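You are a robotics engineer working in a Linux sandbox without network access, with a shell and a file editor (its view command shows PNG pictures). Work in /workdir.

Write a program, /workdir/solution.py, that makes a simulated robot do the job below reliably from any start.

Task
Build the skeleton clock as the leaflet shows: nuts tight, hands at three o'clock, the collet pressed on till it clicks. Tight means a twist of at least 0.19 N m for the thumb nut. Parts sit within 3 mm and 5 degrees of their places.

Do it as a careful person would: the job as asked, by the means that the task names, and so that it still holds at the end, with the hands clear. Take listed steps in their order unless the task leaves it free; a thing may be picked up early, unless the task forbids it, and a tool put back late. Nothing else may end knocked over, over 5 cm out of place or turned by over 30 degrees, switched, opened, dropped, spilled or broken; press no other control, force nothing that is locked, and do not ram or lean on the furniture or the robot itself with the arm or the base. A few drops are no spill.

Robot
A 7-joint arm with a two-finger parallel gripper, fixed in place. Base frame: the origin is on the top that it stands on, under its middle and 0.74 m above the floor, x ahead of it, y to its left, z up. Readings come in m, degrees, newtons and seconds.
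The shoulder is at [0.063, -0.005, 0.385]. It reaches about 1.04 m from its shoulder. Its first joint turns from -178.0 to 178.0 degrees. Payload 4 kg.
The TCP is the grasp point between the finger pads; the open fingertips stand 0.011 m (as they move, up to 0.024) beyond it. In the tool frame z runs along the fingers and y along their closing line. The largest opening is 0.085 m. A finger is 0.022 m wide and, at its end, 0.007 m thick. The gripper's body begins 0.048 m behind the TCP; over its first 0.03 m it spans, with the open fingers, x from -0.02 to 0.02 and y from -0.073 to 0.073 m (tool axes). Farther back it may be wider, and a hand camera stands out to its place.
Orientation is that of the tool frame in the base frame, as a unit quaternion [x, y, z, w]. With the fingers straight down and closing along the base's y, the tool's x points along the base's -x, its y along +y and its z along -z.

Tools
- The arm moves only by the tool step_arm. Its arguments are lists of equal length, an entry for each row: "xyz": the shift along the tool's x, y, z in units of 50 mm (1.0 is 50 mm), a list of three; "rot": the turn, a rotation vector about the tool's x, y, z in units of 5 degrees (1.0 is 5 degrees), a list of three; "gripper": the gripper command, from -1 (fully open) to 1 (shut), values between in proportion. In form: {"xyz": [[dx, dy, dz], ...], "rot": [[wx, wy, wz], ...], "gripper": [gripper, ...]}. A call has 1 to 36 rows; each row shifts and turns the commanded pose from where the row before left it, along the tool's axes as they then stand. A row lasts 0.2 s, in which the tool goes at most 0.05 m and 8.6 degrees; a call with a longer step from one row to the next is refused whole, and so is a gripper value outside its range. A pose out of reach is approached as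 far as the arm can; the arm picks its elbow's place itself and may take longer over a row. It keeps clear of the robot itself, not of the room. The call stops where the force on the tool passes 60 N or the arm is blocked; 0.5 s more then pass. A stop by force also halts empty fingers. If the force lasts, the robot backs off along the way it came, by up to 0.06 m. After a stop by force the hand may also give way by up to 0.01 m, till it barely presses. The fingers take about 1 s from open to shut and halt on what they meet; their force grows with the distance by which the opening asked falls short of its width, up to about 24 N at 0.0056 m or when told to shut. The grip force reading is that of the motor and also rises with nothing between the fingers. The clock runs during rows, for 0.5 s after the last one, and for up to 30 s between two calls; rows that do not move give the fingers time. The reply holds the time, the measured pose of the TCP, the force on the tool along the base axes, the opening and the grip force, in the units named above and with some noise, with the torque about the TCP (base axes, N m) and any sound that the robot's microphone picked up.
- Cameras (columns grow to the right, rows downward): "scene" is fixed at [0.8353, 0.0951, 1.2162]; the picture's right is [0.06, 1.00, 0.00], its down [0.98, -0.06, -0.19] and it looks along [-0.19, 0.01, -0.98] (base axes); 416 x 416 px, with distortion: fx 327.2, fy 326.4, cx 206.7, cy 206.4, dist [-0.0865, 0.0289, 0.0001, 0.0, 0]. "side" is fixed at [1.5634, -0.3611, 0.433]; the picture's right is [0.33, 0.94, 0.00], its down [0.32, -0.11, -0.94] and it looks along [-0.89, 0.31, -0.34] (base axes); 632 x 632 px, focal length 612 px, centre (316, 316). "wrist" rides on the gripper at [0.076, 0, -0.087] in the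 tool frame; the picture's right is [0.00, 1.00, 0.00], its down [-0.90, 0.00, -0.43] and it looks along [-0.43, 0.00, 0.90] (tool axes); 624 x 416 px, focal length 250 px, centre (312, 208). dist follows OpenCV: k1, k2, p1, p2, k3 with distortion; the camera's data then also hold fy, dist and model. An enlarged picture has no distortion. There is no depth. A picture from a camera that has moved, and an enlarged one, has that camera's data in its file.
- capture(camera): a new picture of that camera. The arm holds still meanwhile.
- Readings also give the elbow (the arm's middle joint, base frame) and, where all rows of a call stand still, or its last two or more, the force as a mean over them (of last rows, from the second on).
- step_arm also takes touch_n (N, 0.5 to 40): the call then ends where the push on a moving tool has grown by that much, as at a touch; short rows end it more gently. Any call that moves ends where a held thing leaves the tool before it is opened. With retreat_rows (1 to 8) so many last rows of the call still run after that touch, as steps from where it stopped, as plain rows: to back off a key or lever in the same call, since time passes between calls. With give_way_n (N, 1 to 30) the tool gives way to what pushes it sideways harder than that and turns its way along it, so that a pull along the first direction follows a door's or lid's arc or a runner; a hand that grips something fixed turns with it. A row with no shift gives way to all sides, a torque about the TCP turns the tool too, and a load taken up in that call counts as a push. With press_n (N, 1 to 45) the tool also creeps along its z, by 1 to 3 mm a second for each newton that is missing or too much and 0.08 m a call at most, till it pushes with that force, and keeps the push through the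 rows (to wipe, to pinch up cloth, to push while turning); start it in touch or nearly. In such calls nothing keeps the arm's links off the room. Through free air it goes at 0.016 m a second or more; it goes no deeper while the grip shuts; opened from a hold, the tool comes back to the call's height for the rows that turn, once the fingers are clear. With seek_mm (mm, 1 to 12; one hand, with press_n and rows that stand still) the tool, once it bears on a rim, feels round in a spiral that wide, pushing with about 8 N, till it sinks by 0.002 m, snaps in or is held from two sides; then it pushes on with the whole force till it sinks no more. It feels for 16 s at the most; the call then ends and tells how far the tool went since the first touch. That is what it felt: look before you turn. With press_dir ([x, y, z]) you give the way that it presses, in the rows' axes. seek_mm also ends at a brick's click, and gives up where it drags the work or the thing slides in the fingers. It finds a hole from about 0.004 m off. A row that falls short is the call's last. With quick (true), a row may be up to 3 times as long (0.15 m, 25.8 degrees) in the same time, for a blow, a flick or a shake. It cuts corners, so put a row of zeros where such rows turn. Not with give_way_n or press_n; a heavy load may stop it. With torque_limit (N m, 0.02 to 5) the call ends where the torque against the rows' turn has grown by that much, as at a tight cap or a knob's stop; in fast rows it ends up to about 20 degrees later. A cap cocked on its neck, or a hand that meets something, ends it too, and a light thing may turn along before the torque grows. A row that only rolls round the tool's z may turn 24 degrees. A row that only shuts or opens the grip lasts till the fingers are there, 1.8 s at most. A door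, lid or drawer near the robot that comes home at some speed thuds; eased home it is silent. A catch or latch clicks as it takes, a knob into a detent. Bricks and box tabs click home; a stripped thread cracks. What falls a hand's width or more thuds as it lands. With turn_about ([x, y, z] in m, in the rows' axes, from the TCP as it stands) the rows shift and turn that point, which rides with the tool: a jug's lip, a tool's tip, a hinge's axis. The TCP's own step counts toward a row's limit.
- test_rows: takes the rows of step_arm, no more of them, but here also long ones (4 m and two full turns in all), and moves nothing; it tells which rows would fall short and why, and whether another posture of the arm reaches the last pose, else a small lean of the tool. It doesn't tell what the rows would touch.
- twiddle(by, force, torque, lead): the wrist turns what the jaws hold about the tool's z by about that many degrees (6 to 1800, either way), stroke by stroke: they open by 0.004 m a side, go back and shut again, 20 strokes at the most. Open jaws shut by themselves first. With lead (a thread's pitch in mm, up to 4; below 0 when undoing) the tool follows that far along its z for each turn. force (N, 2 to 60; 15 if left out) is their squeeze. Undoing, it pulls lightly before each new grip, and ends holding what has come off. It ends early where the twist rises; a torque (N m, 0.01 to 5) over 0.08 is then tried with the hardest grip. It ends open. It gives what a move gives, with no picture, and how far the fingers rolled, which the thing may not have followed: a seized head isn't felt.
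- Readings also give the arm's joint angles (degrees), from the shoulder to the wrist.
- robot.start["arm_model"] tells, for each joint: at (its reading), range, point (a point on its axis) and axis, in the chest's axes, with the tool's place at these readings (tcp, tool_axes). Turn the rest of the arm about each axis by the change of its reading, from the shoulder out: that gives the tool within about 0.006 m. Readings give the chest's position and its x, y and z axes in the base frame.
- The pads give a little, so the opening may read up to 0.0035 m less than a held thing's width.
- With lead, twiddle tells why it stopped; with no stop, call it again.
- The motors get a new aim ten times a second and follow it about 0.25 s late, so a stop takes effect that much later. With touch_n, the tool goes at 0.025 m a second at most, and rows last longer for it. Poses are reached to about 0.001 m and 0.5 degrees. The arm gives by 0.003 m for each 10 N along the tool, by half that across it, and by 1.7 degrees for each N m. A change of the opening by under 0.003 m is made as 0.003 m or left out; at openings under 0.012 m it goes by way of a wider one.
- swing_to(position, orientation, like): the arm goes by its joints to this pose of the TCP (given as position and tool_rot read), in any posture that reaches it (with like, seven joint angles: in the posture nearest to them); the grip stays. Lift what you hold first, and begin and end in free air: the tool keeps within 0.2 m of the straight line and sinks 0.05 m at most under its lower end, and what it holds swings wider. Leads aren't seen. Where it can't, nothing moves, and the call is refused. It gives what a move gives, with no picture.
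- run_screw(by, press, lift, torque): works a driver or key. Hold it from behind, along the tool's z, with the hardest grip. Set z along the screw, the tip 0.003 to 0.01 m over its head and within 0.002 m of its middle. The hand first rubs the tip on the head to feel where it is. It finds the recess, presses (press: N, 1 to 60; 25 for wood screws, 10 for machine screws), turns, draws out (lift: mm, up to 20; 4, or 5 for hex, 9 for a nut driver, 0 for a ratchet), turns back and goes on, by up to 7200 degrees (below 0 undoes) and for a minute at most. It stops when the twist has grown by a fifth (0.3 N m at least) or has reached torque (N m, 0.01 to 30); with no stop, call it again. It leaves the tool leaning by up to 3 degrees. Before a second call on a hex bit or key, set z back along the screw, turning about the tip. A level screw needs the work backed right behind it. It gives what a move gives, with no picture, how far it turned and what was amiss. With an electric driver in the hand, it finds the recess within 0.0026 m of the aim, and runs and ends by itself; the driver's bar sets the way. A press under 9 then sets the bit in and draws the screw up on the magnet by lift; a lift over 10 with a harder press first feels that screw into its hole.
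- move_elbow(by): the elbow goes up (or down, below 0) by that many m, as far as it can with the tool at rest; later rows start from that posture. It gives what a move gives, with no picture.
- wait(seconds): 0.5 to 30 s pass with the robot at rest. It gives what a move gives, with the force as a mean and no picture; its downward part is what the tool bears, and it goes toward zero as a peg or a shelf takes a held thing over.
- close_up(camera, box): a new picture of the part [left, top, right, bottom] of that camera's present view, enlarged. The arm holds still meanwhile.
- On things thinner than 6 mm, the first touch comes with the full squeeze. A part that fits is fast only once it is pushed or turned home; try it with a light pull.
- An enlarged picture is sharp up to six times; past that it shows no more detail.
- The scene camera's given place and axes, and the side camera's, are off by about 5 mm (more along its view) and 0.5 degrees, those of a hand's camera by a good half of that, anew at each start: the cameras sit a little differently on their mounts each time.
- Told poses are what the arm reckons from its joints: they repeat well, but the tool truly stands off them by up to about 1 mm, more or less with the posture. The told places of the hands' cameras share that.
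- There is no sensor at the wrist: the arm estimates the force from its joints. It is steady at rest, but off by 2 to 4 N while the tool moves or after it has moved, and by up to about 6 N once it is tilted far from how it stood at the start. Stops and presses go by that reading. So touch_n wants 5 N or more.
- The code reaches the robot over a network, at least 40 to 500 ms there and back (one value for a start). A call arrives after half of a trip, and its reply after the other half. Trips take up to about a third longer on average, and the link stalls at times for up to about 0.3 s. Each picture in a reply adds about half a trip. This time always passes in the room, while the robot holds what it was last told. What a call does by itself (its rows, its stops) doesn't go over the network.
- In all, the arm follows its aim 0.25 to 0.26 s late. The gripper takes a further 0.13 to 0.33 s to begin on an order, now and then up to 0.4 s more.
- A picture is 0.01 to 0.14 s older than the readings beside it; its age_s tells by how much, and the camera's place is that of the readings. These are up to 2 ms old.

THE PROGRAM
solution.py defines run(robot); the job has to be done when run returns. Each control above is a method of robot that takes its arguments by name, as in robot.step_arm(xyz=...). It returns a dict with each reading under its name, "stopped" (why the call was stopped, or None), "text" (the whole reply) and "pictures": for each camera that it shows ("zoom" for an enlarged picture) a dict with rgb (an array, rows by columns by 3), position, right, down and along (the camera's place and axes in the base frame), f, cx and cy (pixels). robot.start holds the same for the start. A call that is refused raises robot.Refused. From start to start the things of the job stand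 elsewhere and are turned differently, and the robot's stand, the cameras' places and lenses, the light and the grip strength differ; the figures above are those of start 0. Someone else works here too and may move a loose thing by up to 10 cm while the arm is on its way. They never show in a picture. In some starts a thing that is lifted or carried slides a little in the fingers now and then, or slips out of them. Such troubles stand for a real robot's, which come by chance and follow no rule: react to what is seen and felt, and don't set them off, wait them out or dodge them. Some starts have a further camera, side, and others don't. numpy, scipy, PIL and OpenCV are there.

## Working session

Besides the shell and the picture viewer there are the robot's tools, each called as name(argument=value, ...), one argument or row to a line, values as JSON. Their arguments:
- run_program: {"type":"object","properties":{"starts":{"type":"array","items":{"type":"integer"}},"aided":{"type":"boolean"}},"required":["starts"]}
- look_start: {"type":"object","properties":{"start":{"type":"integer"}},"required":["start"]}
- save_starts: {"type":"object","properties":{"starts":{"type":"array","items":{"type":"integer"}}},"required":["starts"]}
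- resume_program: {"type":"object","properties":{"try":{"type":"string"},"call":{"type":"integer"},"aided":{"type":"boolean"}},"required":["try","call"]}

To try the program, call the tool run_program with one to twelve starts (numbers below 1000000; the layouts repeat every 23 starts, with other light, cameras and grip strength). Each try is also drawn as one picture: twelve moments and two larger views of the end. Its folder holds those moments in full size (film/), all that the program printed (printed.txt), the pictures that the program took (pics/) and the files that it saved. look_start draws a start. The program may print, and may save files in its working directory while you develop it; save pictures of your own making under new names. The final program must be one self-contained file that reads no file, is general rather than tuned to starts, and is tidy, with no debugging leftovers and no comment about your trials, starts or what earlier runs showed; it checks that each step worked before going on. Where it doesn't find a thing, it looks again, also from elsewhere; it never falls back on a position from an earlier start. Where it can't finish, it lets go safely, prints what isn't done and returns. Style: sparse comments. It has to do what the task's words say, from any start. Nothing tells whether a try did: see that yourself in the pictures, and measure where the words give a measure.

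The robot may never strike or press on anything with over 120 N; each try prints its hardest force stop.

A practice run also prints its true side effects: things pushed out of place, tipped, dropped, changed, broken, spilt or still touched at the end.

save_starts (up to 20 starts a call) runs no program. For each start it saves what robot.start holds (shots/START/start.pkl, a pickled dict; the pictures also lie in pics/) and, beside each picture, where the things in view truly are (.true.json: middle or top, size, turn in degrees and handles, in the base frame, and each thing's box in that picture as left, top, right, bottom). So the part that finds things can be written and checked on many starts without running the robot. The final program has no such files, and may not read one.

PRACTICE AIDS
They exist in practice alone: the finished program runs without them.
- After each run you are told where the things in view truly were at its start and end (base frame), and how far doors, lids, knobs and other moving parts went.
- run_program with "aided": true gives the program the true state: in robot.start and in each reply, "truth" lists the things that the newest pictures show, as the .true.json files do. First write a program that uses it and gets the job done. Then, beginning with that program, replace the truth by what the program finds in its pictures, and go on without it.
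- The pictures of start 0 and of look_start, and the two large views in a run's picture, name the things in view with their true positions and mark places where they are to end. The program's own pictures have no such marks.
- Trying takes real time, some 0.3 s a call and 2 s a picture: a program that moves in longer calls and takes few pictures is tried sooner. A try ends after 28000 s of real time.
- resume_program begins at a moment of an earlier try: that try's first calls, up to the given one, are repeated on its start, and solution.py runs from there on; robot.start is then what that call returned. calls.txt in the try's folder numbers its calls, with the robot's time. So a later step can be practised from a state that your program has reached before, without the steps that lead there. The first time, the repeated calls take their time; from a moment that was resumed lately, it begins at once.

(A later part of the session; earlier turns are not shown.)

```bash
cd /workdir; ls; wc -l src/*; cat src/a_shapes.py
```

```text
dev
pics
runs
shots
solution.py
src
src_028
src_029
src_030
src_031
src_032
start0
tmp
   376 src/a_shapes.py
   506 src/b_vision.py
   245 src/c_arm.py
   341 src/d_plan.py
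   411 src/e_bench.py
   307 src/f_job.py
     8 src/z_run.py
  2194 total
"""Builds the skeleton clock. Lengths are in mm, angles in degrees, poses are 4x4 matrices."""
import re
from collections import Counter, namedtuple
from contextlib import suppress
from functools import cached_property, lru_cache, partial
from itertools import islice, product, takewhile
from operator import itemgetter

import cv2
import numpy as np
from scipy.spatial import ConvexHull
from scipy.spatial.distance import cdist
from scipy.spatial.transform import Rotation

cv2.setNumThreads(1)
inv, norm = np.linalg.inv, np.linalg.norm
UP = np.array([0.0, 0.0, 1.0])


# ---------------------------------------------------------------- poses

def at(x=0.0, y=0.0, z=0.0):
    T = np.eye(4)
    T[:3, 3] = x, y, z
    return T


def frame(R, p=(0, 0, 0)):
    T = at(*p)
    T[:3, :3] = R
    return T


def hinge(i, j, angle):
    T, c, s = np.eye(4), np.cos(np.radians(angle)), np.sin(np.radians(angle))
    T[i, i], T[i, j], T[j, i], T[j, j] = c, -s, s, c
    return T


def rx(angle):
    return hinge(1, 2, angle)


def ry(angle):
    return hinge(2, 0, angle)


def rz(angle):
    return hinge(0, 1, angle)


def rotor(vector):
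    return frame(Rotation.from_rotvec(vector, degrees=True).as_matrix())


def rotvec(T):
    return Rotation.from_matrix(T[:3, :3]).as_rotvec(degrees=True)


def swing(a, b):
    """The least turn that takes direction a to direction b."""
    a, b = a / (norm(a) + 1e-12), b / (norm(b) + 1e-12)
    K = np.outer(b, a) - np.outer(a, b)
    return frame(np.eye(3) + K + K @ K / (1 + a @ b + 1e-12))


def carry(T, points):
    return np.asarray(points) @ T[:3, :3].T + T[:3, 3]


def wrap(angle, period=360):
    return (angle + period / 2) % period - period / 2


def bearing(v):
    return np.degrees(np.arctan2(v[1], v[0]))


def lean(T):
    return np.degrees(np.arccos(np.clip(T[2, 2], -1, 1)))


def yaw(T):
    return bearing((T[0, 0] + T[1, 1], T[1, 0] - T[0, 1]))


def levelled(T):
    return at(*T[:3, 3]) @ rz(yaw(T))


def midway(A, B):
    return at(*(B[:3, 3] - A[:3, 3]) / 2) @ A @ rotor(rotvec(inv(A) @ B) / 2)


def flat(v):
    return norm(np.asarray(v)[..., :2], axis=-1)


def spaced(a, b, gap, least=1):
    n = max(least, round(norm(np.subtract(b, a)) / gap))
    return a + np.outer((np.arange(n) + 0.5) / n, np.subtract(b, a))


def circle(n):
    angles = (np.arange(n) + 0.5) * 2 * np.pi / n
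    return np.c_[np.cos(angles), np.sin(angles), np.zeros(n)]


# ---------------------------------------------------------------- shapes

class Shape:
    """A body of turned and extruded pieces: its edges, its bulk and points on its skin.

    grain is the size of a pixel at which it is searched for, tint weighs log(r, g, b) so that
    its tinted pieces stand out, and period is the turn about z after which it looks the same.
    Plain steel has no tint; gloss is the share of it that may mirror the colours around.
    """
    SKIN = 0.12

    def __init__(self, grain, tint, period=360, pitch=1.4, gloss=0.2):
        self.grain, self.tint, self.period, self.pitch, self.gloss = grain, tint, period, pitch, gloss
        self.edges, self.walls, self.cloud = np.zeros((0, 8)), np.zeros((0, 5)), np.zeros((0, 4))
        self.tubes, self.blocks = np.zeros((0, 6)), []

    def add_edges(self, points, tangents, pixels=(0, 99)):
        """pixels is the range of pixel sizes at which these edges show."""
        rows = np.c_[points, np.broadcast_to(tangents, points.shape), np.tile(pixels, (len(points), 1))]
        self.edges = np.r_[self.edges, rows]

    def add_loop(self, corners, pixels=(0, 99)):
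        for a, b in zip(corners, np.roll(corners, -1, 0)):
            self.add_edges(spaced(a, b, self.pitch), (b - a) / norm(b - a), pixels)

    def add_skin(self, points, tinted):
        self.cloud = np.r_[self.cloud, np.c_[points, np.full(len(points), tinted)]]

    def lathe(self, profile, centre=(0, 0), bore=0.0, tinted=True, teeth=0.0):
        """Adds a turned piece; the profile lists (r, z) from its foot round the outside to its top."""
        e, widest = self.SKIN, max(r for r, z in profile)
        for r, z in profile:
            if r:
                ring = circle(max(12, round(2 * np.pi * r / self.pitch)))
                self.add_edges(ring * r + (*centre, z), np.cross(UP, ring), (teeth * (r == widest), r / 2.5))
        for (r0, z0), (r1, z1) in zip(profile, profile[1:]):
            for r, z in np.r_[[(r1, z1)], spaced((r0, z0), (r1, z1), self.pitch)]:
                self.add_skin(circle(max(4, round(6 * r / self.pitch))) * r + (*centre, z), tinted)
            if z1 - z0 > 1:
                self.tubes = np.r_[self.tubes, [(*centre, bore and bore + e, min(r0, r1) - e, z0 + e, z1 - e)]]
                if not teeth:
                    heights = spaced((r0, z0), (r1, z1), self.pitch, least=3)
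                    self.walls = np.r_[self.walls, [(*centre, z, r, (r1 - r0) / (z1 - z0)) for r, z in heights]]
        return self

    def block(self, outline, z0, z1):
        """Adds the bulk of a convex outline that runs anticlockwise."""
        sides = np.roll(outline, -1, 0) - outline
        out = np.c_[sides[:, 1], -sides[:, 0]] / norm(sides, axis=1)[:, None]
        normals = np.r_[np.c_[out, np.zeros(len(out))], [UP, -UP]]
        self.blocks.append((normals, np.r_[(out * outline).sum(1), z1, -z0] - self.SKIN))
        return normals[:-2, :2], (out * outline).sum(1)

    def slab(self, outline, z0, z1, tinted=True, seams=()):
        outline = np.array(outline, float)
        normals, offsets = self.block(outline, z0, z1)
        gap = self.pitch
        for i, (a, b) in enumerate(zip(outline, np.roll(outline, -1, 0))):
            for z in (z0, z1):
                self.add_skin(np.r_[[(*a, z)], spaced((*a, z), (*b, z), gap)], tinted)
                if i not in seams:
                    self.add_edges(spaced((*a, z), (*b, z), self.pitch), (*(b - a) / norm(b - a), 0))
        grid = np.mgrid[tuple(slice(a, b, gap) for a, b in zip(outline.min(0), outline.max(0)))].reshape(2, -1).T
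        grid = grid[(grid @ normals.T < offsets).all(1)]
        self.add_skin(np.c_[grid, np.full(len(grid), z1)], tinted)
        return self

    def bar(self, a, b, half, z0, z1, tinted=True, seams=(1, 3)):
        a, b = np.array(a, float), np.array(b, float)
        side = np.array([b[1] - a[1], a[0] - b[0]]) * half / norm(b - a)
        return self.slab([a + side, b + side, b - side, a - side], z0, z1, tinted, seams)

    def finish(self):
        """Drops the edges that are buried where two pieces join."""
        P, e = self.edges[:, :3], 3 * self.SKIN
        x, y, inner, outer, z0, z1 = self.tubes.T
        r = np.hypot(P[:, :1] - x, P[:, 1:2] - y)
        level = (P[:, 2:] > z0 - e) & (P[:, 2:] < z1 + e)
        joined = (level & (r > inner + e) & (r < outer - e) & (r > 0.8 * outer)).any(1)
        for normals, offsets in self.blocks:
            slack = P @ normals.T - offsets
            joined |= (slack[:, :-2] < -e).all(1) & (slack[:, -2:] < e).all(1) & ~self.in_bore(r, level)
        self.edges = self.edges[~joined]
        low, high = self.cloud[:, :3].min(0), self.cloud[:, :3].max(0)
        self.middle, self.painted = (low + high) / 2, self.cloud[self.cloud[:, 3] >= bool(self.tint), :3]
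        self.radius = norm(self.cloud[:, :3] - self.middle, axis=1).max()
        return self

    def in_bore(self, r, level):
        return (level & (self.tubes[:, 2] > 0) & (r < self.tubes[:, 2] + 1.2)).any(1)

    def outline(self, eye, pixel):
        """The points and tangents of the edges and silhouettes that show from eye at that pixel size."""
        stride = max(1, round(1.6 * pixel / self.pitch))
        walls = self.walls[self.walls[:, 3] > 2.5 * pixel][::stride]
        edges = self.edges[(self.edges[:, 6] <= pixel) & (pixel < self.edges[:, 7])][::stride]
        x, y, z, r, slope = walls.T
        cosine = (r + slope * (eye[2] - z)) / np.hypot(eye[0] - x, eye[1] - y)
        spread, toward = np.arccos(np.clip(cosine, -1, 1)), np.arctan2(eye[1] - y, eye[0] - x)
        keep = np.tile(np.abs(cosine) < 0.97, 2)
        angle = np.r_[toward + spread, toward - spread][keep]
        x, y, z, r, slope = np.tile(walls, (2, 1))[keep].T
        rim = np.c_[x + r * np.cos(angle), y + r * np.sin(angle), z]
        along = np.cross(np.c_[np.cos(angle), np.sin(angle), -slope], rim - eye)
        points = np.r_[edges[:, :3], rim]
        tangents = np.r_[edges[:, 3:6], along / norm(along, axis=1)[:, None]]
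        shown = ~self.hides(points, eye, pixel)
        return points[shown], tangents[shown]

    def hides(self, P, eye, pixel=0.0):
        D = eye - P + 1e-9
        x, y, inner, outer, z0, z1 = self.tubes[self.tubes[:, 3] > 2 * pixel].T
        qx, qy, dx, dy = P[:, :1] - x, P[:, 1:2] - y, D[:, :1], D[:, 1:2]
        a, b, c = dx * dx + dy * dy, qx * dx + qy * dy, qx * qx + qy * qy
        root = np.sqrt(np.maximum(b * b - a * (c - outer ** 2), 0))
        t0, t1 = (z0 - P[:, 2:]) / D[:, 2:], (z1 - P[:, 2:]) / D[:, 2:]
        lo = np.maximum(np.maximum(np.minimum(t0, t1), 0), (-b - root) / a)
        hi = np.minimum(np.minimum(np.maximum(t0, t1), 1), (-b + root) / a)
        hidden = ((lo < hi) & (np.maximum((a * lo + 2 * b) * lo, (a * hi + 2 * b) * hi) + c > inner ** 2)).any(1)
        for normals, offsets in self.blocks:
            rate = normals @ D.T + 1e-12
            t = (offsets[:, None] - normals @ P.T) / rate
            hidden |= np.where(rate < 0, t, 0).max(0, initial=0) < np.where(rate > 0, t, 1).min(0, initial=1)
        return hidden


# ---------------------------------------------------------------- the kit

BRASS, BLUE, GREY = (1.0, 0, -1.0), (-1.0, 0, 1.0), (2.0, -4.0, 2.0)
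DARK, WHITE = (-0.55,) * 3, (0.8,) * 3
STUDS = [(-58, 90), (58, 90), (-58, -80), (58, -80)]
CENTRE, BARREL, THIRD, ESCAPE, ANCHOR, POST = (0, 0), (0, -44), (23.8, 30.6), (0, 54.8), (0, 90), (0, 140)
SLATE_TOP, PLATE_TOP, TRAY_TOP, PLATE_REST, COLLET_TOP = 16.0, 68.0, 9.0, 21.0, 13.2
TRAY, GEAR_PERIOD = np.array([140, 160]), 72


def sleeve(r, height, mouth=3.1, bevel=0.6):
    return [(mouth, 0), (r - bevel, 0), (r, bevel), (r, height - bevel), (r - bevel, height), (mouth, height)]


def washer(inner, outer, z0, z1):
    return [(inner, z0), (outer, z0), (outer, z1), (inner, z1)]


def slate_shape():
    s = Shape(7.0, DARK, pitch=2.5)
    right = [(75.5, -99.2), (75.5, 113), (33.4, 167.8), (20.6, 172.6)]
    s.slab(right + [(-x, y) for x, y in right[::-1]], 0, 15.1)
    for spot in STUDS:
        s.lathe([(2.8, 16), (2.8, 67.5)], spot, tinted=False)
        s.lathe([(2.95, 67.5), (2.95, 78), (2, 79)], spot, tinted=False)
    for spot, top in ((CENTRE, 108), (BARREL, 77), (THIRD, 71), (ESCAPE, 71), (ANCHOR, 71), (POST, 68)):
        s.lathe([(1.95, 16), (1.95, top - 1.7), (1, top)], spot, tinted=False)
    return s.lathe([(7.3, 16), (7.3, 34), (0, 34)], POST, tinted=False).finish()


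def gear_shape(inner, outer, z, tint, drum=False):
    s = Shape(1.2, tint, GEAR_PERIOD).lathe(sleeve(6, 47), bore=2.3, tinted=False)
    s.lathe(washer(inner, outer + 0.7, z, z + 3), bore=inner, teeth=0.7)
    for angle in range(0, 360, GEAR_PERIOD):
        s.bar(*carry(rz(angle), [(6, 0, 0), (inner, 0, 0)])[:, :2], 1.8, z, z + 3)
    if drum:
        return s.lathe(washer(0, 26.8, 1.3, 13.3)).finish()
    return s.lathe(washer(0, 8.5, z - 7.5, z - 1), tinted=False, teeth=99).finish()


def escape_shape():
    s = gear_shape(14.6, 20, 30.5, None)
    tooth = [(16, 19.5), (23, 19.6), (30, 22), (34, 19.5)]
    for angle, z in product(range(0, 360, 18), (30.3, 33.8)):
        corners = [carry(rz(angle + a), (r, 0, z)) for a, r in tooth]
        for a, b in zip(corners, corners[1:]):
            s.add_edges(spaced(a, b, s.pitch), (b - a) / norm(b - a), (0, 0.7))
    return s


def anchor_shape():
    s = Shape(1.2, BLUE).lathe(sleeve(6, 47), bore=2.3, tinted=False)
    for side in (-1, 1):
        s.bar((side * 5, -2), (side * 22.7, -8.8), 2.35, 30.5, 33.5)
        s.bar((side * 22.7, -6.8), (side * 22.4, -21.6), 2.3, 30.5, 33.5, seams=(3,))
    return s.finish()


def hand_shape(root, wide, half, tip):
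    s = Shape(1.2, BLUE).lathe(sleeve(7, 10), bore=2.3).bar((0, 6.5), (0, root + 2), 1.8, 0, 1.5)
    return s.slab([(0, root), (half, wide), (0, tip), (-half, wide)], 0, 1.5).finish()


def ring_shape():
    s = Shape(3.3, WHITE, pitch=2.0).lathe(washer(50.7, 69, 7.4, 10.5), bore=50.7)
    s.lathe(sleeve(9, 10.2), bore=2.3, tinted=False).lathe(sleeve(7.5, 10.2), BARREL, 2.3, tinted=False)
    for a, b in (((8.5, 0), (50.7, 0)), ((-8.5, 0), (-50.7, 0)), ((0, -8.5), (0, -37))):
        s.bar(a, b, 3, 7.5, 9.5, tinted=False)
    return s.finish()


def plate_shape():
    s = Shape(3.3, BRASS, pitch=2.0)
    for spot in STUDS:
        s.lathe(washer(4.1, 9, 0, 4), spot, 3.4)
    for spot in (CENTRE, BARREL, THIRD, ESCAPE, ANCHOR):
        s.lathe(washer(2.8, 8.5, 0, 4), spot, 2.6)
    a, b, c, d = STUDS
    for ends in ((a, b), (c, d), (a, c), (b, d)):
        s.bar(*ends, 5.6, 0, 4)
    return s.bar((0, -80), ANCHOR, 6, 0, 4).bar((0, 30.6), (58, 30.6), 6, 0, 4).finish()


def pillar_shape():
    half = [(4.2, 0), (7.9, 0), (7.9, 5.1), (6.4, 5.3), (6.4, 19.8), (7.9, 24)]
    s = Shape(1.0, BRASS, period=0).lathe(half + [(r, 48 - z) for r, z in half[-2::-1]], bore=3.35)
    s.edges = s.edges[np.abs(flat(s.edges) - 6.4) > 0.1]
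    return s.finish()


def nut_shape():
    profile = [(3.1, 1), (4.1, 0), (6.1, 0), (6.7, 0.6), *washer(6.7, 12.4, 3, 11.1), (6.1, 11.7), (4.1, 11.7), (3.1, 10.7)]
    return Shape(1.0, BRASS, period=0, pitch=1.0).lathe(profile, bore=3.1).finish()


def bell_shape():
    s = Shape(1.0, None, period=0, gloss=0.65)
    s.lathe([(2.5, 0), (24, 0), (25.7, 0.5), (25.2, 5), (23, 10.5), (19, 15), (12.5, 18.5), (7, 20)])
    angles = np.radians(np.linspace(2, 74, 44))
    r, z = 25.7 * np.cos(angles) ** 0.87, 20.5 * np.sin(angles) ** 0.87
    s.edges, s.walls = s.edges[s.edges[:, 2] < 1], np.c_[0 * r, 0 * r, z, r, np.gradient(r, z)]
    return s.lathe([(7, 20), (7, 27.4), (6.35, 28), (3.25, 28)], bore=2.3).finish()


def collet_shape():
    profile = [(3.1, 0), (6.3, 0), (6.9, 0.6), (6.9, 9.2), (6.2, 12.2), (0, COLLET_TOP)]
    return Shape(0.8, BRASS, period=0, pitch=1.0).lathe(profile).finish()


def tray_shape():
    s = Shape(8.0, GREY, period=180, pitch=4.0)
    corners = np.array([(1, -1), (1, 1), (-1, 1), (-1, -1)])
    s.add_loop(np.c_[corners * (TRAY - 6), np.full(4, TRAY_TOP + 0.4)], (0, 3))
    return s.slab(corners * TRAY, 0, TRAY_TOP).finish()


def rack_shape():
    s = Shape(3.3, BRASS, period=180, pitch=2.0)
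    for y in (-63, 71):
        s.bar((-72.5, y), (72.5, y), 4, TRAY_TOP, PLATE_REST, seams=())
    return s.finish()


def leaflet_shape():
    s = Shape(12.0, WHITE, pitch=9.0)
    corners = carry(rx(60), [(-214, 0, 0), (214, 0, 0), (214, 304, 0), (-214, 304, 0)])
    s.add_loop(corners)
    for start in np.linspace(corners[0], corners[3], 36):
        s.add_skin(np.linspace(start, start + (428, 0, 0), 50), True)
    return s.finish()


SHAPES = {
    'slate': slate_shape(), 'leaflet': leaflet_shape(), 'tray': tray_shape(), 'rack': rack_shape(),
    'plate': plate_shape(), 'ring': ring_shape(),
    'barrel': gear_shape(29.5, 35, 13.8, BRASS, drum=True), 'copper gear': gear_shape(24.5, 30, 20.5, BRASS),
    'brass gear': gear_shape(19.5, 25, 25.5, BRASS), 'escape gear': escape_shape(),
    'anchor': anchor_shape(), 'bell': bell_shape(),
    'hour hand': hand_shape(20.9, 27, 6.5, 38), 'minute hand': hand_shape(42.8, 48.9, 3.9, 60),
    'pillar': pillar_shape(), 'nut': nut_shape(), 'collet': collet_shape(),
    'peg': Shape(0.6, None, period=0, pitch=0.7).lathe([(1.9, 0), (1.9, 12.5), (1, 14)]).finish(),
}
```

```bash
cd /workdir; cat src/b_vision.py
```

```text
# ---------------------------------------------------------------- seeing

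class Picture:
    """A picture with its camera; blockers are the (shape, pose) pairs known to stand in view."""

    def __init__(self, rgb, f, centre, T, blockers=()):
        self.rgb, self.f, self.centre, self.T, self.blockers = rgb, f, np.array(centre, float), T, list(blockers)
        self.sizes, self.tints, self.claimed = {}, {}, np.zeros(rgb.shape[:2], bool)

    @classmethod
    def taken(cls, shot):
        u, _, v = np.linalg.svd(np.array([shot['right'], shot['down'], shot['along']]).T)
        T = frame(u @ v, 1000 * np.array(shot['position']))
        return cls(shot['rgb'], shot['f'], (shot['cx'] - 0.5, shot['cy'] - 0.5), T)

    def project(self, points):
        q = (np.asarray(points) - self.T[:3, 3]) @ self.T[:3, :3]
        return q[..., :2] / np.maximum(q[..., 2:], 1) * self.f + self.centre

    def depth(self, points):
        return (np.asarray(points) - self.T[:3, 3]) @ self.T[:3, 2]

    def meet(self, uv, height):
        """Where a pixel's ray comes down to that height."""
        ray = self.T[:3, :3] @ (*(uv - self.centre) / self.f, 1)
        return self.T[:3, 3] + ray * (height - self.T[2, 3]) / min(ray[2], -0.05)

    def value(self, image, points):
        uv = self.project(points)
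        u, v = np.round(uv * self.shows(uv)[:, None]).astype(int).T
        return image[v, u] * self.shows(uv)

    def copy(self):
        return Picture(self.rgb, self.f, self.centre, self.T, self.blockers)

    def shows(self, uv, rim=3):
        return ((uv >= rim) & (uv < np.array(self.rgb.shape[1::-1]) - rim - 1)).all(-1)

    def scaled(self, point, grain):
        """The picture shrunk so that a pixel is about grain wide at point."""
        k = min(0, round(3 * np.log2(max(self.depth(point), 30) / self.f / grain)))
        if k not in self.sizes:
            scale = 2 ** (k / 3)
            rgb = cv2.resize(self.rgb, None, fx=scale, fy=scale, interpolation=cv2.INTER_AREA)
            self.sizes[k] = Picture(rgb, self.f * scale, (self.centre + 0.5) * scale - 0.5, self.T)
            self.sizes[k].blank(self.claimed)
        self.sizes[k].T, self.sizes[k].blockers = self.T, self.blockers
        return self.sizes[k]

    def blank(self, mask):
        if mask.any():
            self.claimed |= cv2.resize(np.uint8(mask), self.rgb.shape[1::-1], interpolation=cv2.INTER_NEAREST) > 0
            for view in self.sizes.values():
                view.blank(self.claimed)

    def claim(self, shape, T):
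        """Takes the pixels of a thing that is found out of later searches."""
        view = self.scaled(carry(T, shape.middle), shape.pitch * 0.7)
        self.blank(cv2.dilate(view.stencil(carry(T, shape.cloud[:, :3])), np.ones((5, 5) if shape.pitch < 3 else (2, 2), np.uint8)))

    def claim_hull(self, points):
        hull = cv2.convexHull(np.int32(np.clip(self.project(points), -9999, 9999)))
        self.blank(cv2.fillConvexPoly(np.zeros(self.claimed.shape, np.uint8), hull, 1))

    @cached_property
    def tone(self):
        """Colours with the shadows lifted and the hues weighed up."""
        tone = cv2.GaussianBlur(16 * np.sqrt(self.rgb + np.float32(10)), (0, 0), 0.8)
        return (1.22 * tone - 0.64 * tone.mean(2, keepdims=True)).astype(np.float32)

    @cached_property
    def green(self):
        """The pixels of the table's green, lit or in shadow."""
        level = np.log(cv2.GaussianBlur(self.rgb, (3, 3), 0.6) + np.float32(8))
        return (level @ np.float32(GREY) < -0.4) & (level[..., 1] > level[..., 0] - 0.03)

    @cached_property
    def coloured(self):
        return np.float32(self.green | (self.tinted(BRASS) > 0.5))

    @property
    def gradients(self):
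        return cv2.Sobel(self.tone, -1, 1, 0, scale=1 / 8), cv2.Sobel(self.tone, -1, 0, 1, scale=1 / 8)

    @cached_property
    def field(self):
        """The doubled direction of the edge at each pixel, of length 1 where it is plain."""
        gx, gy = self.gradients
        xx, yy, xy = (gx * gx).sum(2), (gy * gy).sum(2), (gx * gy).sum(2)
        return cv2.GaussianBlur(np.dstack([xx - yy, 2 * xy]) / (xx + yy + 4)[..., None], (0, 0), 0.9)

    def tinted(self, tint):
        if tint not in self.tints:
            level = np.log(self.rgb + np.float32(8)) @ np.float32(tint)
            free = level[::4, ::4][~self.claimed[::4, ::4]]
            usual = np.percentile(free if len(free) else level, 20 if tint == GREY else 50)
            hued = tint in (BRASS, BLUE)
            self.tints[tint] = np.clip((level - np.clip(usual, -0.2, 0.2) - 0.2) / 0.45, 0, 1) if hued else level - usual
        return self.tints[tint]

    def outline(self, shape, T):
        """The shape's visible edge points, with their pixels and their normals in the picture."""
        points, tangents = shape.outline(carry(inv(T), self.T[:3, 3]), self.depth(T[:3, 3]) / self.f)
        points = carry(T, points)
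        uv = self.project(points)
        step = self.project(points + 0.1 * tangents @ T[:3, :3].T) - uv
        length = norm(step, axis=1)
        keep = self.shows(uv) & (length * self.depth(points) > 0.025 * self.f)
        keep[keep] = self.unblocked(shape, T, points[keep])
        return points[keep], uv[keep], step[keep, ::-1] * (-1, 1) / length[keep, None]

    def unblocked(self, shape, T, points):
        """Which of these points of the shape at T no other thing hides."""
        shown = np.ones(len(points), bool)
        for other, where in self.blockers:
            if other is not shape or norm(where[:3, 3] - T[:3, 3]) > shape.radius:
                shown[shown] = ~other.hides(carry(inv(where), points[shown]), carry(inv(where), self.T[:3, 3]))
        return shown

    def nearest_edges(self, uv, normals, spread):
        """For each point, the distance along its normal to the likeliest edge, and a weight."""
        reach = np.arange(-int(3 * spread) - 3, int(3 * spread) + 4)
        line = uv[:, None] + reach[:, None] * normals[:, None]
        aside = normals[:, None, ::-1] * (1, -1)
        profile = sum(cv2.remap(self.tone, np.float32(line + k * aside), None, cv2.INTER_LINEAR,
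                                borderMode=cv2.BORDER_REPLICATE) for k in (-1.5, 0, 1.5)) / 3
        slope = norm(profile[:, 2:] - profile[:, :-2], axis=2) / 2
        a, b, c = slope[:, :-2], slope[:, 1:-1], slope[:, 2:]
        peak = (b >= a) & (b > c)
        offset = reach[2:-2] + peak * 0.5 * (a - c) / np.minimum(a - 2 * b + c, -1e-6)
        weight = peak * b * b / (b * b + 4) * np.exp(-0.5 * (offset / spread) ** 2)
        best = np.arange(len(uv)), weight.argmax(1)
        return offset[best], weight[best]

    def stencil(self, points, corner=(0, 0), size=None):
        """The pixels that these skin points cover, in a window of the picture."""
        mask = np.zeros(size or self.rgb.shape[:2], np.uint8)
        u, v = np.round(self.project(points) - corner).astype(int).T
        inside = (u >= 0) & (v >= 0) & (u < mask.shape[1]) & (v < mask.shape[0])
        mask[v[inside], u[inside]] = 1
        return cv2.morphologyEx(mask, cv2.MORPH_CLOSE, np.ones((3, 3), np.uint8))


def window(image, corner, size):
    (u, v), (h, w) = corner, size
    part = np.zeros((h, w, *image.shape[2:]), image.dtype)
    seen = image[max(v, 0):max(v + h, 0), max(u, 0):max(u + w, 0)]
    part[max(-v, 0):max(-v, 0) + seen.shape[0], max(-u, 0):max(-u, 0) + seen.shape[1]] = seen
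    return part


def likeness(view, shape, T, slide):
    """How well the picture shows the shape at T, for each shift of up to slide pixels."""
    points, uv, normals = view.outline(shape, T)
    if len(points) < 12:
        return np.zeros((2 * slide + 1, 2 * slide + 1))
    corner = np.floor(uv.min(0)).astype(int) - 5
    size = tuple(np.ceil(uv.max(0) - corner).astype(int)[::-1] + 6)
    area = corner - slide, np.add(size, 2 * slide)
    pattern = np.zeros((*size, 2), np.float32)
    u, v = np.round(uv - corner).astype(int).T
    pattern[v, u] = np.c_[normals[:, 0] ** 2 - normals[:, 1] ** 2, 2 * normals.prod(1)]
    pattern /= max(pattern.any(2).sum(), 25)
    free = ~window(view.claimed, *area)
    edges = cv2.matchTemplate(window(view.field, *area) * free[..., None], pattern, cv2.TM_CCORR)
    inside = view.stencil(carry(T, shape.painted), corner, size)
    halo = cv2.dilate(inside, np.ones((11, 11), np.uint8)) - cv2.dilate(inside, np.ones((3, 3), np.uint8))
    inside, halo = (np.float32(mask / max(mask.sum(), 1)) for mask in (inside, halo))
    if shape.tint is None:
        within, around = (cv2.matchTemplate(window(view.coloured, *area), mask, cv2.TM_CCORR) for mask in (inside, halo))
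        return 1.3 * edges - np.maximum(within - shape.gloss, 0) + 0.5 * np.maximum(around - within - 0.4, 0)
    contrast = cv2.matchTemplate(window(view.tinted(shape.tint), *area) * free, inside - halo, cv2.TM_CCORR)
    return 0.9 * edges + 0.5 * np.clip(contrast, -1, 1)


def search(picture, shape, poses, reach, coarse=1.0):
    """Slides each pose up to reach across the table; gives (score, pose), best first."""
    found = []
    for T in poses:
        middle = carry(T, shape.middle)
        view = picture.scaled(middle, shape.grain * coarse)
        slide = int(reach * view.f / max(view.depth(middle), 30)) + 1
        scores = likeness(view, shape, T, slide)
        v, u = np.unravel_index(scores.argmax(), scores.shape)
        moved = view.meet(view.project(middle) + (u - slide, v - slide), middle[2])
        found.append((float(scores[v, u]), at(*moved - middle) @ T))
    return sorted(found, key=lambda pair: -pair[0])


def rate(pictures, shape, T, pixel=None):
    views = [picture.scaled(carry(T, shape.middle), pixel or shape.grain * 0.5) for picture in pictures]
    return float(np.mean([likeness(view, shape, T, 0).max() for view in views]))


def sharpness(pictures, shape, T):
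    """How closely the shape's edges lie on those in the pictures."""
    views = [picture.scaled(T[:3, 3], 0.2) for picture in pictures]
    outlines = [(view, *view.outline(shape, T)[1:]) for view in views]
    weights = [view.nearest_edges(uv, normals, 0.9)[1] for view, uv, normals in outlines if len(uv)]
    return np.concatenate([[0], *weights]).mean()


def freedom(shifts, turns, T=np.eye(4)):
    """The motions that a fit may make, by their likely sizes along and about the axes of T."""
    return np.kron(np.eye(2), T[:3, :3]) * np.r_[shifts, np.radians(turns)]


FLAT = freedom((10, 10, 0.01), (0.001, 0.001, 8))
UPRIGHT = freedom((10, 10, 6), (0.05, 0.05, 8))
TIPPED = freedom((10, 10, 0.01), (15, 15, 15))
LOOSE = freedom((10, 10, 8), (15, 15, 15))


def fit(pictures, shape, T, free, first=None, last=0.25, mount=None):
    """Draws the shape's edges onto those in the pictures, at pixel sizes from first down to last.
    With mount, the freedom of the camera on its mount, the pictures' cameras are corrected too."""
    first = first or shape.grain
    last = min(first, max(last, min(picture.depth(T[:3, 3]) / picture.f for picture in pictures)))
    basis = np.zeros((12, 12))
    basis[:6, :6], basis[6:, 6:] = free, 0 if mount is None else mount
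    total = np.zeros(12)
    for pixel in np.geomspace(first, last, 1 + int(np.ceil(np.log2(first / last) - 0.2))):
        for spread in (2.0, 1.3, 1.0):
            middle = carry(T, shape.middle)
            H, b = np.eye(12), -total
            for picture in pictures:
                view = picture.scaled(middle, pixel)
                points, uv, normals = view.outline(shape, T)
                if len(points):
                    offset, weight = view.nearest_edges(uv, normals, spread)
                    R, eye = view.T[:3, :3], view.T[:3, 3]
                    g = np.c_[normals * view.f, -(normals * (uv - view.centre)).sum(1)] @ R.T / view.depth(points)[:, None]
                    J = np.c_[g, np.cross(points - middle, g), -g @ R, -np.cross(points - eye, g) @ R] @ basis
                    weight = weight / (3 * spread ** 2)
                    H, b = H + J.T @ (J * weight[:, None]), b + J.T @ (weight * offset)
            x = np.linalg.solve(H, b)
            total, step = total + x, basis @ x
            T = at(*middle + step[:3]) @ rotor(np.degrees(step[3:6])) @ at(*-middle) @ T
            if mount is not None:
                for picture in pictures:
                    picture.T = picture.T @ at(*step[6:9]) @ rotor(np.degrees(step[9:]))
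    return T


def spins(shape, coarse):
    step = np.degrees(2.5 * shape.grain * coarse / shape.radius)
    return np.arange(0, shape.period, step) if shape.period else [0]


def standing(shape, spot, coarse=1.0):
    """Upright poses at every turn that looks different, with the middle over spot."""
    return [at(*spot) @ rz(a) @ at(*-shape.middle * (1, 1, 0)) for a in spins(shape, coarse)]


def grounded(shape, T):
    """The shape on the ground in the attitude of T, with its middle over the origin."""
    T = frame(T[:3, :3]) @ at(*-shape.middle)
    return at(z=-carry(T, shape.cloud[:, :3])[:, 2].min()) @ T


def tumbled(shape, tilt, spin, count):
    """The shape on the ground in that attitude, facing count ways."""
    T = grounded(shape, ry(tilt) @ rz(spin))
    return [rz(a) @ T @ rz(-a * (shape.period < 360)) for a in np.linspace(0, 360, max(1, round(count)), endpoint=False)]


@lru_cache(maxsize=None)
def lying_poses(shape):
    """The poses in which the shape lies still on a flat top, other than upright."""
    faces = ConvexHull(shape.cloud[:, :3] - shape.cloud[:, :3].mean(0)).equations
    downs, found = faces[np.argsort(-faces[:, 3]), :3], []
    if shape.period < 360:
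        downs = np.c_[flat(downs), 0 * downs[:, 1], downs[:, 2]]
    for i, down in enumerate(downs):
        if down[2] > -0.99 and (downs[:i] @ down < 0.95).all():
            count = min(48, 14 + shape.radius) * (1 if shape.period == 360 else flat(down))
            found += tumbled(shape, np.degrees(np.arccos(-down[2])), -bearing(down), count)
    return np.array(found)


@lru_cache(maxsize=None)
def leaning_poses(shape):
    poses = [T for tilt in range(15, 180, 15) for spin in spins(shape, 9 if shape.period == GEAR_PERIOD else 2.2)
             for T in tumbled(shape, tilt, spin, 20 * np.sin(np.radians(tilt)))]
    heights = np.array([carry(T, shape.middle)[2] for T in poses])
    return np.array(poses)[heights < max(0.55 * shape.radius, heights.min() + 8)]


def fallen_near(picture, shape, spot, reach):
    """The few likeliest poses of a thing that has fallen over near spot."""
    poses = []
    for attitudes, free, coarse in ((lying_poses, FLAT, 0.9), (leaning_poses, TIPPED, 1.4)):
        rough = []
        for _, T in search(picture, shape, at(*spot) @ attitudes(shape), reach, coarse):
            if len(rough) < 4 and all(T[:3, 2] @ other[:3, 2] < 0.93 for other in rough):
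                rough.append(T)
        for T in rough:
            T = fit([picture], shape, T, free, coarse * shape.grain, 0.8 * shape.grain)
            if shape.period == GEAR_PERIOD:
                T = max((T @ rz(a) for a in range(0, GEAR_PERIOD, 4)), key=partial(rate, [picture], shape))
            poses.append(fit([picture], shape, T, TIPPED, 0.6 * shape.grain, 0.5))
    return poses


def stitched(tiles):
    """One picture from enlarged parts of a fixed camera's view."""
    corners = np.array([np.round(-tile.centre) for tile in tiles]).astype(int)
    size = corners.max(0) - corners.min(0) + tiles[0].rgb.shape[1::-1]
    whole = Picture(np.zeros((size[1], size[0], 3), np.uint8), tiles[0].f, -corners.min(0), tiles[0].T)
    for tile in tiles:
        k = tile.f / whole.f
        back = np.c_[k * np.eye(2), tile.centre - k * whole.centre]
        cv2.warpAffine(tile.rgb, back, tuple(size), whole.rgb, cv2.INTER_LINEAR | cv2.WARP_INVERSE_MAP,
                       cv2.BORDER_TRANSPARENT)
    return whole


def promising(picture, shape, spot, reach):
    """Whether there is anything of the shape's colour around spot that is not yet accounted for."""
    view = picture.scaled(spot, shape.grain)
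    if view.depth(spot) < 30:
        return False
    half = int((reach + 3) * view.f / view.depth(spot)) + 1
    area = np.round(view.project(spot + shape.middle[2] * UP)).astype(int) - half, (2 * half, 2 * half)
    if shape.tint is None:
        marks = norm(window(view.field, *area), axis=2) > 0.5
    else:
        marks = window(view.tinted(shape.tint), *area) > (0.8 if shape.tint in (BRASS, BLUE) else 0.3)
    return (marks & ~window(view.claimed, *area)).sum() > 30


def plain(name):
    """The score from which a thing of this kind counts as seen."""
    return 0.6 if SHAPES[name].tint else 0.33


def wrong_end(picture, T):
    """Whether a collet at T shows a dark bore where its dome should be, or the other way round."""
    ray = picture.T[:3, 3] - T[:3, 3]
    facing = ray @ T[:3, 2] / norm(ray)
    face = np.concatenate([r * circle(6 * r + 1) for r in range(5)]) + (COLLET_TOP - 0.5) * (facing > 0) * UP
    light = picture.value(picture.rgb[..., 0], carry(T, face))
    return abs(facing) > 0.55 and (np.percentile(light, 3) < 0.42 * np.median(light)) == (facing > 0)


def credit(picture, name, T):
    """The rating of a find, less what speaks against it: being hidden, a lean, a wrong end, brass in place of steel."""
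    shape = SHAPES[name]
    skin = carry(T, shape.cloud[::9, :3])
    shown = picture.unblocked(shape, T, skin)
    score = rate([picture], shape, T) * min(1, shown.mean() / 0.55)
    score -= (0.15 if name == 'bell' and lean(T) < 70 else 0.04) * (lean(T) > 7)
    if name == 'collet':
        score -= 0.5 * wrong_end(picture, T)
    if shape.tint is None:
        score -= 0.8 * (picture.value(picture.tinted(BRASS), skin) * shown).mean()
    return score


def merit(pictures, name, T):
    """How well close pictures from several sides bear a find out; 1 is the least that will do."""
    scores = [credit(picture, name, T) / plain(name) for picture in pictures]
    return 0.21 * (min(scores) + np.mean(scores)) + 1.1 * sharpness(pictures, SHAPES[name], T)


def likeliest(picture, name, spot, reach, fallen):
    """The score and the pose of what is most like that kind of thing near spot."""
    shape, spot, rated = SHAPES[name], np.array(spot), [(0, None)]
    if not promising(picture, shape, spot, reach):
        return rated[0]
    poses = standing(shape, spot)
    if name == 'leaflet':
        ray = (picture.T[:3, 3] - spot) / norm(picture.T[:3, 3] - spot)
        poses = [T for T in poses if (T @ rx(60))[:3, 2] @ ray > 0.25]
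    poses = [fit([picture], shape, T, FLAT, shape.grain, shape.grain / 3)
             for score, T in search(picture, shape, poses, reach + 2)[:2] if score > 0.5 * plain(name)]
    if fallen and shape.radius < 50:
        poses += fallen_near(picture, shape, spot, reach + 2)
    for T in poses:
        in_view = picture.shows(picture.project(carry(T, shape.cloud[::9, :3]))).mean()
        rated.append((credit(picture, name, T) * in_view - 0.1 * (shape.tint is None and lean(T) > 7), T))
    return max(rated, key=itemgetter(0))


def grid_cells(picture, names, centre, radius):
    """Where to look for upright things within radius of centre: (name, spot, reach, weight)."""
    grid = at(centre[0], centre[1], 7) @ rz(bearing(picture.T[:2, 0]))
    for name in sorted(set(names)):
        reach = int(np.clip(35 * SHAPES[name].grain, 35, 160))
        count = (radius + reach - 1) // (2 * reach)
        for x, y in 2 * reach * (np.indices((2 * count + 1,) * 2).reshape(2, -1).T - count):
            if np.hypot(x, y) < radius + reach:
                yield name, tuple(carry(grid, (x, y, 0))), reach, 1.0


def busy_spots(picture, centre, radius, tint=None):
    """The unclaimed patches of that tint that are richest in corners: (spot, how rich against the richest)."""
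    view = picture.scaled(centre, 1.3)
    gx, gy = view.gradients
    counted = ~view.claimed & ~cv2.erode(np.uint8(view.green), np.ones((5, 5), np.uint8)).astype(bool)
    xx, yy, xy = (cv2.GaussianBlur(a.sum(2) * counted, (0, 0), 2) for a in (gx * gx, gy * gy, gx * gy))
    corners = np.sqrt(np.maximum((xx + yy) / 2 - np.hypot((xx - yy) / 2, xy), 0))
    if tint:
        corners *= cv2.dilate(np.float32(view.tinted(tint) > 0.7), np.ones((5, 5), np.uint8))
    busy, peaks = cv2.GaussianBlur(corners * ~view.claimed, (0, 0), 7), []
    while len(peaks) < (3 if tint == BLUE else 6) and busy.max() > (0.3 if tint else 1):
        v, u = np.unravel_index(busy.argmax(), busy.shape)
        spot = view.meet(np.array([u, v]), 22) - 15 * UP
        if flat(spot - centre) < radius:
            peaks.append((spot, busy[v, u]))
        cv2.circle(busy, (int(u), int(v)), 20, 0, -1)
    return [(spot, richness / peaks[0][1]) for spot, richness in peaks]


def busy_cells(picture, names, centre, radius):
    """Where to look for things however they lie."""
    for name in sorted(set(names)):
        for spot, richness in busy_spots(picture, centre, radius, SHAPES[name].tint):
            yield name, tuple(spot), 24, richness ** (0.2 if SHAPES[name].tint else 1)


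def discover(picture, names, cells, surplus, fallen=False):
    """Finds things of these kinds in the cells, the plainest first: (score, name, pose)."""
    def evidence(cell):
        return (cells[cell][0] * cell[3] - plain(cell[0]) - surplus) * np.sqrt(SHAPES[cell[0]].radius)

    cells, names, found = {cell: likeliest(picture, *cell[:3], fallen) for cell in cells}, list(names), []
    while cells and evidence(max(cells, key=evidence)) > 0:
        name = max(cells, key=evidence)[0]
        score, T = cells[max(cells, key=evidence)]
        found.append((score, name, T))
        names.remove(name)
        picture.claim(SHAPES[name], T)
        for cell, (_, other) in list(cells.items()):
            if cell[0] not in names:
                del cells[cell]
            elif other is not None and flat(other[:, 3] - T[:, 3]) < SHAPES[name].radius + SHAPES[cell[0]].radius + 30:
                cells[cell] = likeliest(picture, *cell[:3], fallen)
    return found


def upright_near(picture, shape, spot, reach):
    coarse = min(1, 2.5 / shape.grain)
    poses = [T for _, T in search(picture, shape, standing(shape, spot, coarse), reach, coarse)]
    poses = poses[:1] + [T for T in poses if T[:3, 0] @ poses[0][:3, 0] < 0][:1]
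    return max((fit([picture], shape, T, FLAT, shape.grain * coarse, 0.5) for T in poses), key=partial(rate, [picture], shape))


def triangulate(pictures, shape, T):
    """The pose near T on which views from several sides agree."""
    middle = carry(T, shape.middle)
    A, b = 0.01 * np.eye(3), 0.01 * middle
    for picture in pictures:
        eye = picture.T[:3, 3]
        ray = carry(search(picture, shape, [T], 14, 0.7)[0][1], shape.middle) - eye
        across = np.eye(3) - np.outer(ray, ray) / (ray @ ray)
        A, b = A + across, b + across @ eye
    T = fit(pictures, shape, at(*np.linalg.solve(A, b) - middle) @ T, LOOSE, 0.7 * shape.grain)
    for over in (np.eye(4), rx(180)):
        if lean(T @ over) < np.degrees(1.3 / shape.radius) + 1:
            T = fit(pictures, shape, levelled(T @ over) @ over, UPRIGHT, 0.5)
    if shape is SHAPES['nut']:
        T = max(T, fit(pictures, shape, T @ at(z=14.1) @ rx(180), UPRIGHT, 0.5), key=partial(sharpness, pictures, shape))
    return T


def swivelled(pictures, shape, T):
    """The likeliest attitudes of a round thing that has its middle where T puts it."""
    middle = carry(T, shape.middle)
    views = [picture.scaled(middle, shape.grain / 2) for picture in pictures]
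    poses = [at(*middle) @ frame(pose[:3, :3]) @ at(*-shape.middle) for tilt in range(0, 181, 15)
             for pose in tumbled(shape, tilt, 0, 24 * np.sin(np.radians(tilt)))]
    return sorted(poses, key=lambda pose: -sum(likeness(view, shape, pose, 5).max() for view in views))[:4]


def register(pictures, shape, guess, mount):
    """The pose of a large flat thing in views from several sides, and the correction to the camera's seat."""
    def attempt(T):
        views = [picture.copy() for picture in pictures]
        T = fit(views, shape, T, FLAT, 2.5, 1.2)
        T = fit(views, shape, T, freedom((10, 10, 0.4), (0.03, 0.03, 5)), 3.0, mount=mount)
        return rate(views, shape, T, 0.7) + rate(views, shape, T), T, inv(pictures[0].T) @ views[0].T

    turns = [guess @ rz(a) for a in (-2, 0, 2)]
    starts = [guess] + [search(picture, shape, turns, 50, 0.3)[0][1] for picture in pictures]
    best = max(map(attempt, starts), key=itemgetter(0))
    return max(best, *(attempt(at(*shift) @ best[1]) for shift in 5 * circle(6)), key=itemgetter(0))[1:]


def table_mask(picture, slate):
    """The pixels of the table's own colour, and those within its outline."""
    view = picture.scaled(slate[:3, 3], 5)
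    colour = np.log(view.rgb + np.float32(8))
    hue = colour - colour.mean(2, keepdims=True)
    uv = view.project(carry(slate, circle(60) * (100, 165, 0) + (0, 36, 0)))
    u, v = np.round(uv[view.shows(uv)]).astype(int).T
    alike = np.uint8(norm(hue - np.median(hue[v, u], axis=0), axis=2) < 0.09)
    alike = cv2.morphologyEx(alike, cv2.MORPH_OPEN, np.ones((5, 5), np.uint8))
    _, labels, stats, _ = cv2.connectedComponentsWithStats(cv2.dilate(alike, np.ones((9, 9), np.uint8)))
    within, areas = np.ones_like(alike), np.r_[0, stats[1:, cv2.CC_STAT_AREA]]
    if len(stats) > 1:
        hull = cv2.convexHull(cv2.findNonZero(np.uint8(areas[labels] > areas.max() / 25)))
        within = cv2.fillConvexPoly(0 * alike, hull, 1)
    return [cv2.resize(mask, picture.rgb.shape[1::-1], interpolation=cv2.INTER_NEAREST) > 0 for mask in (alike & within, within)]
```

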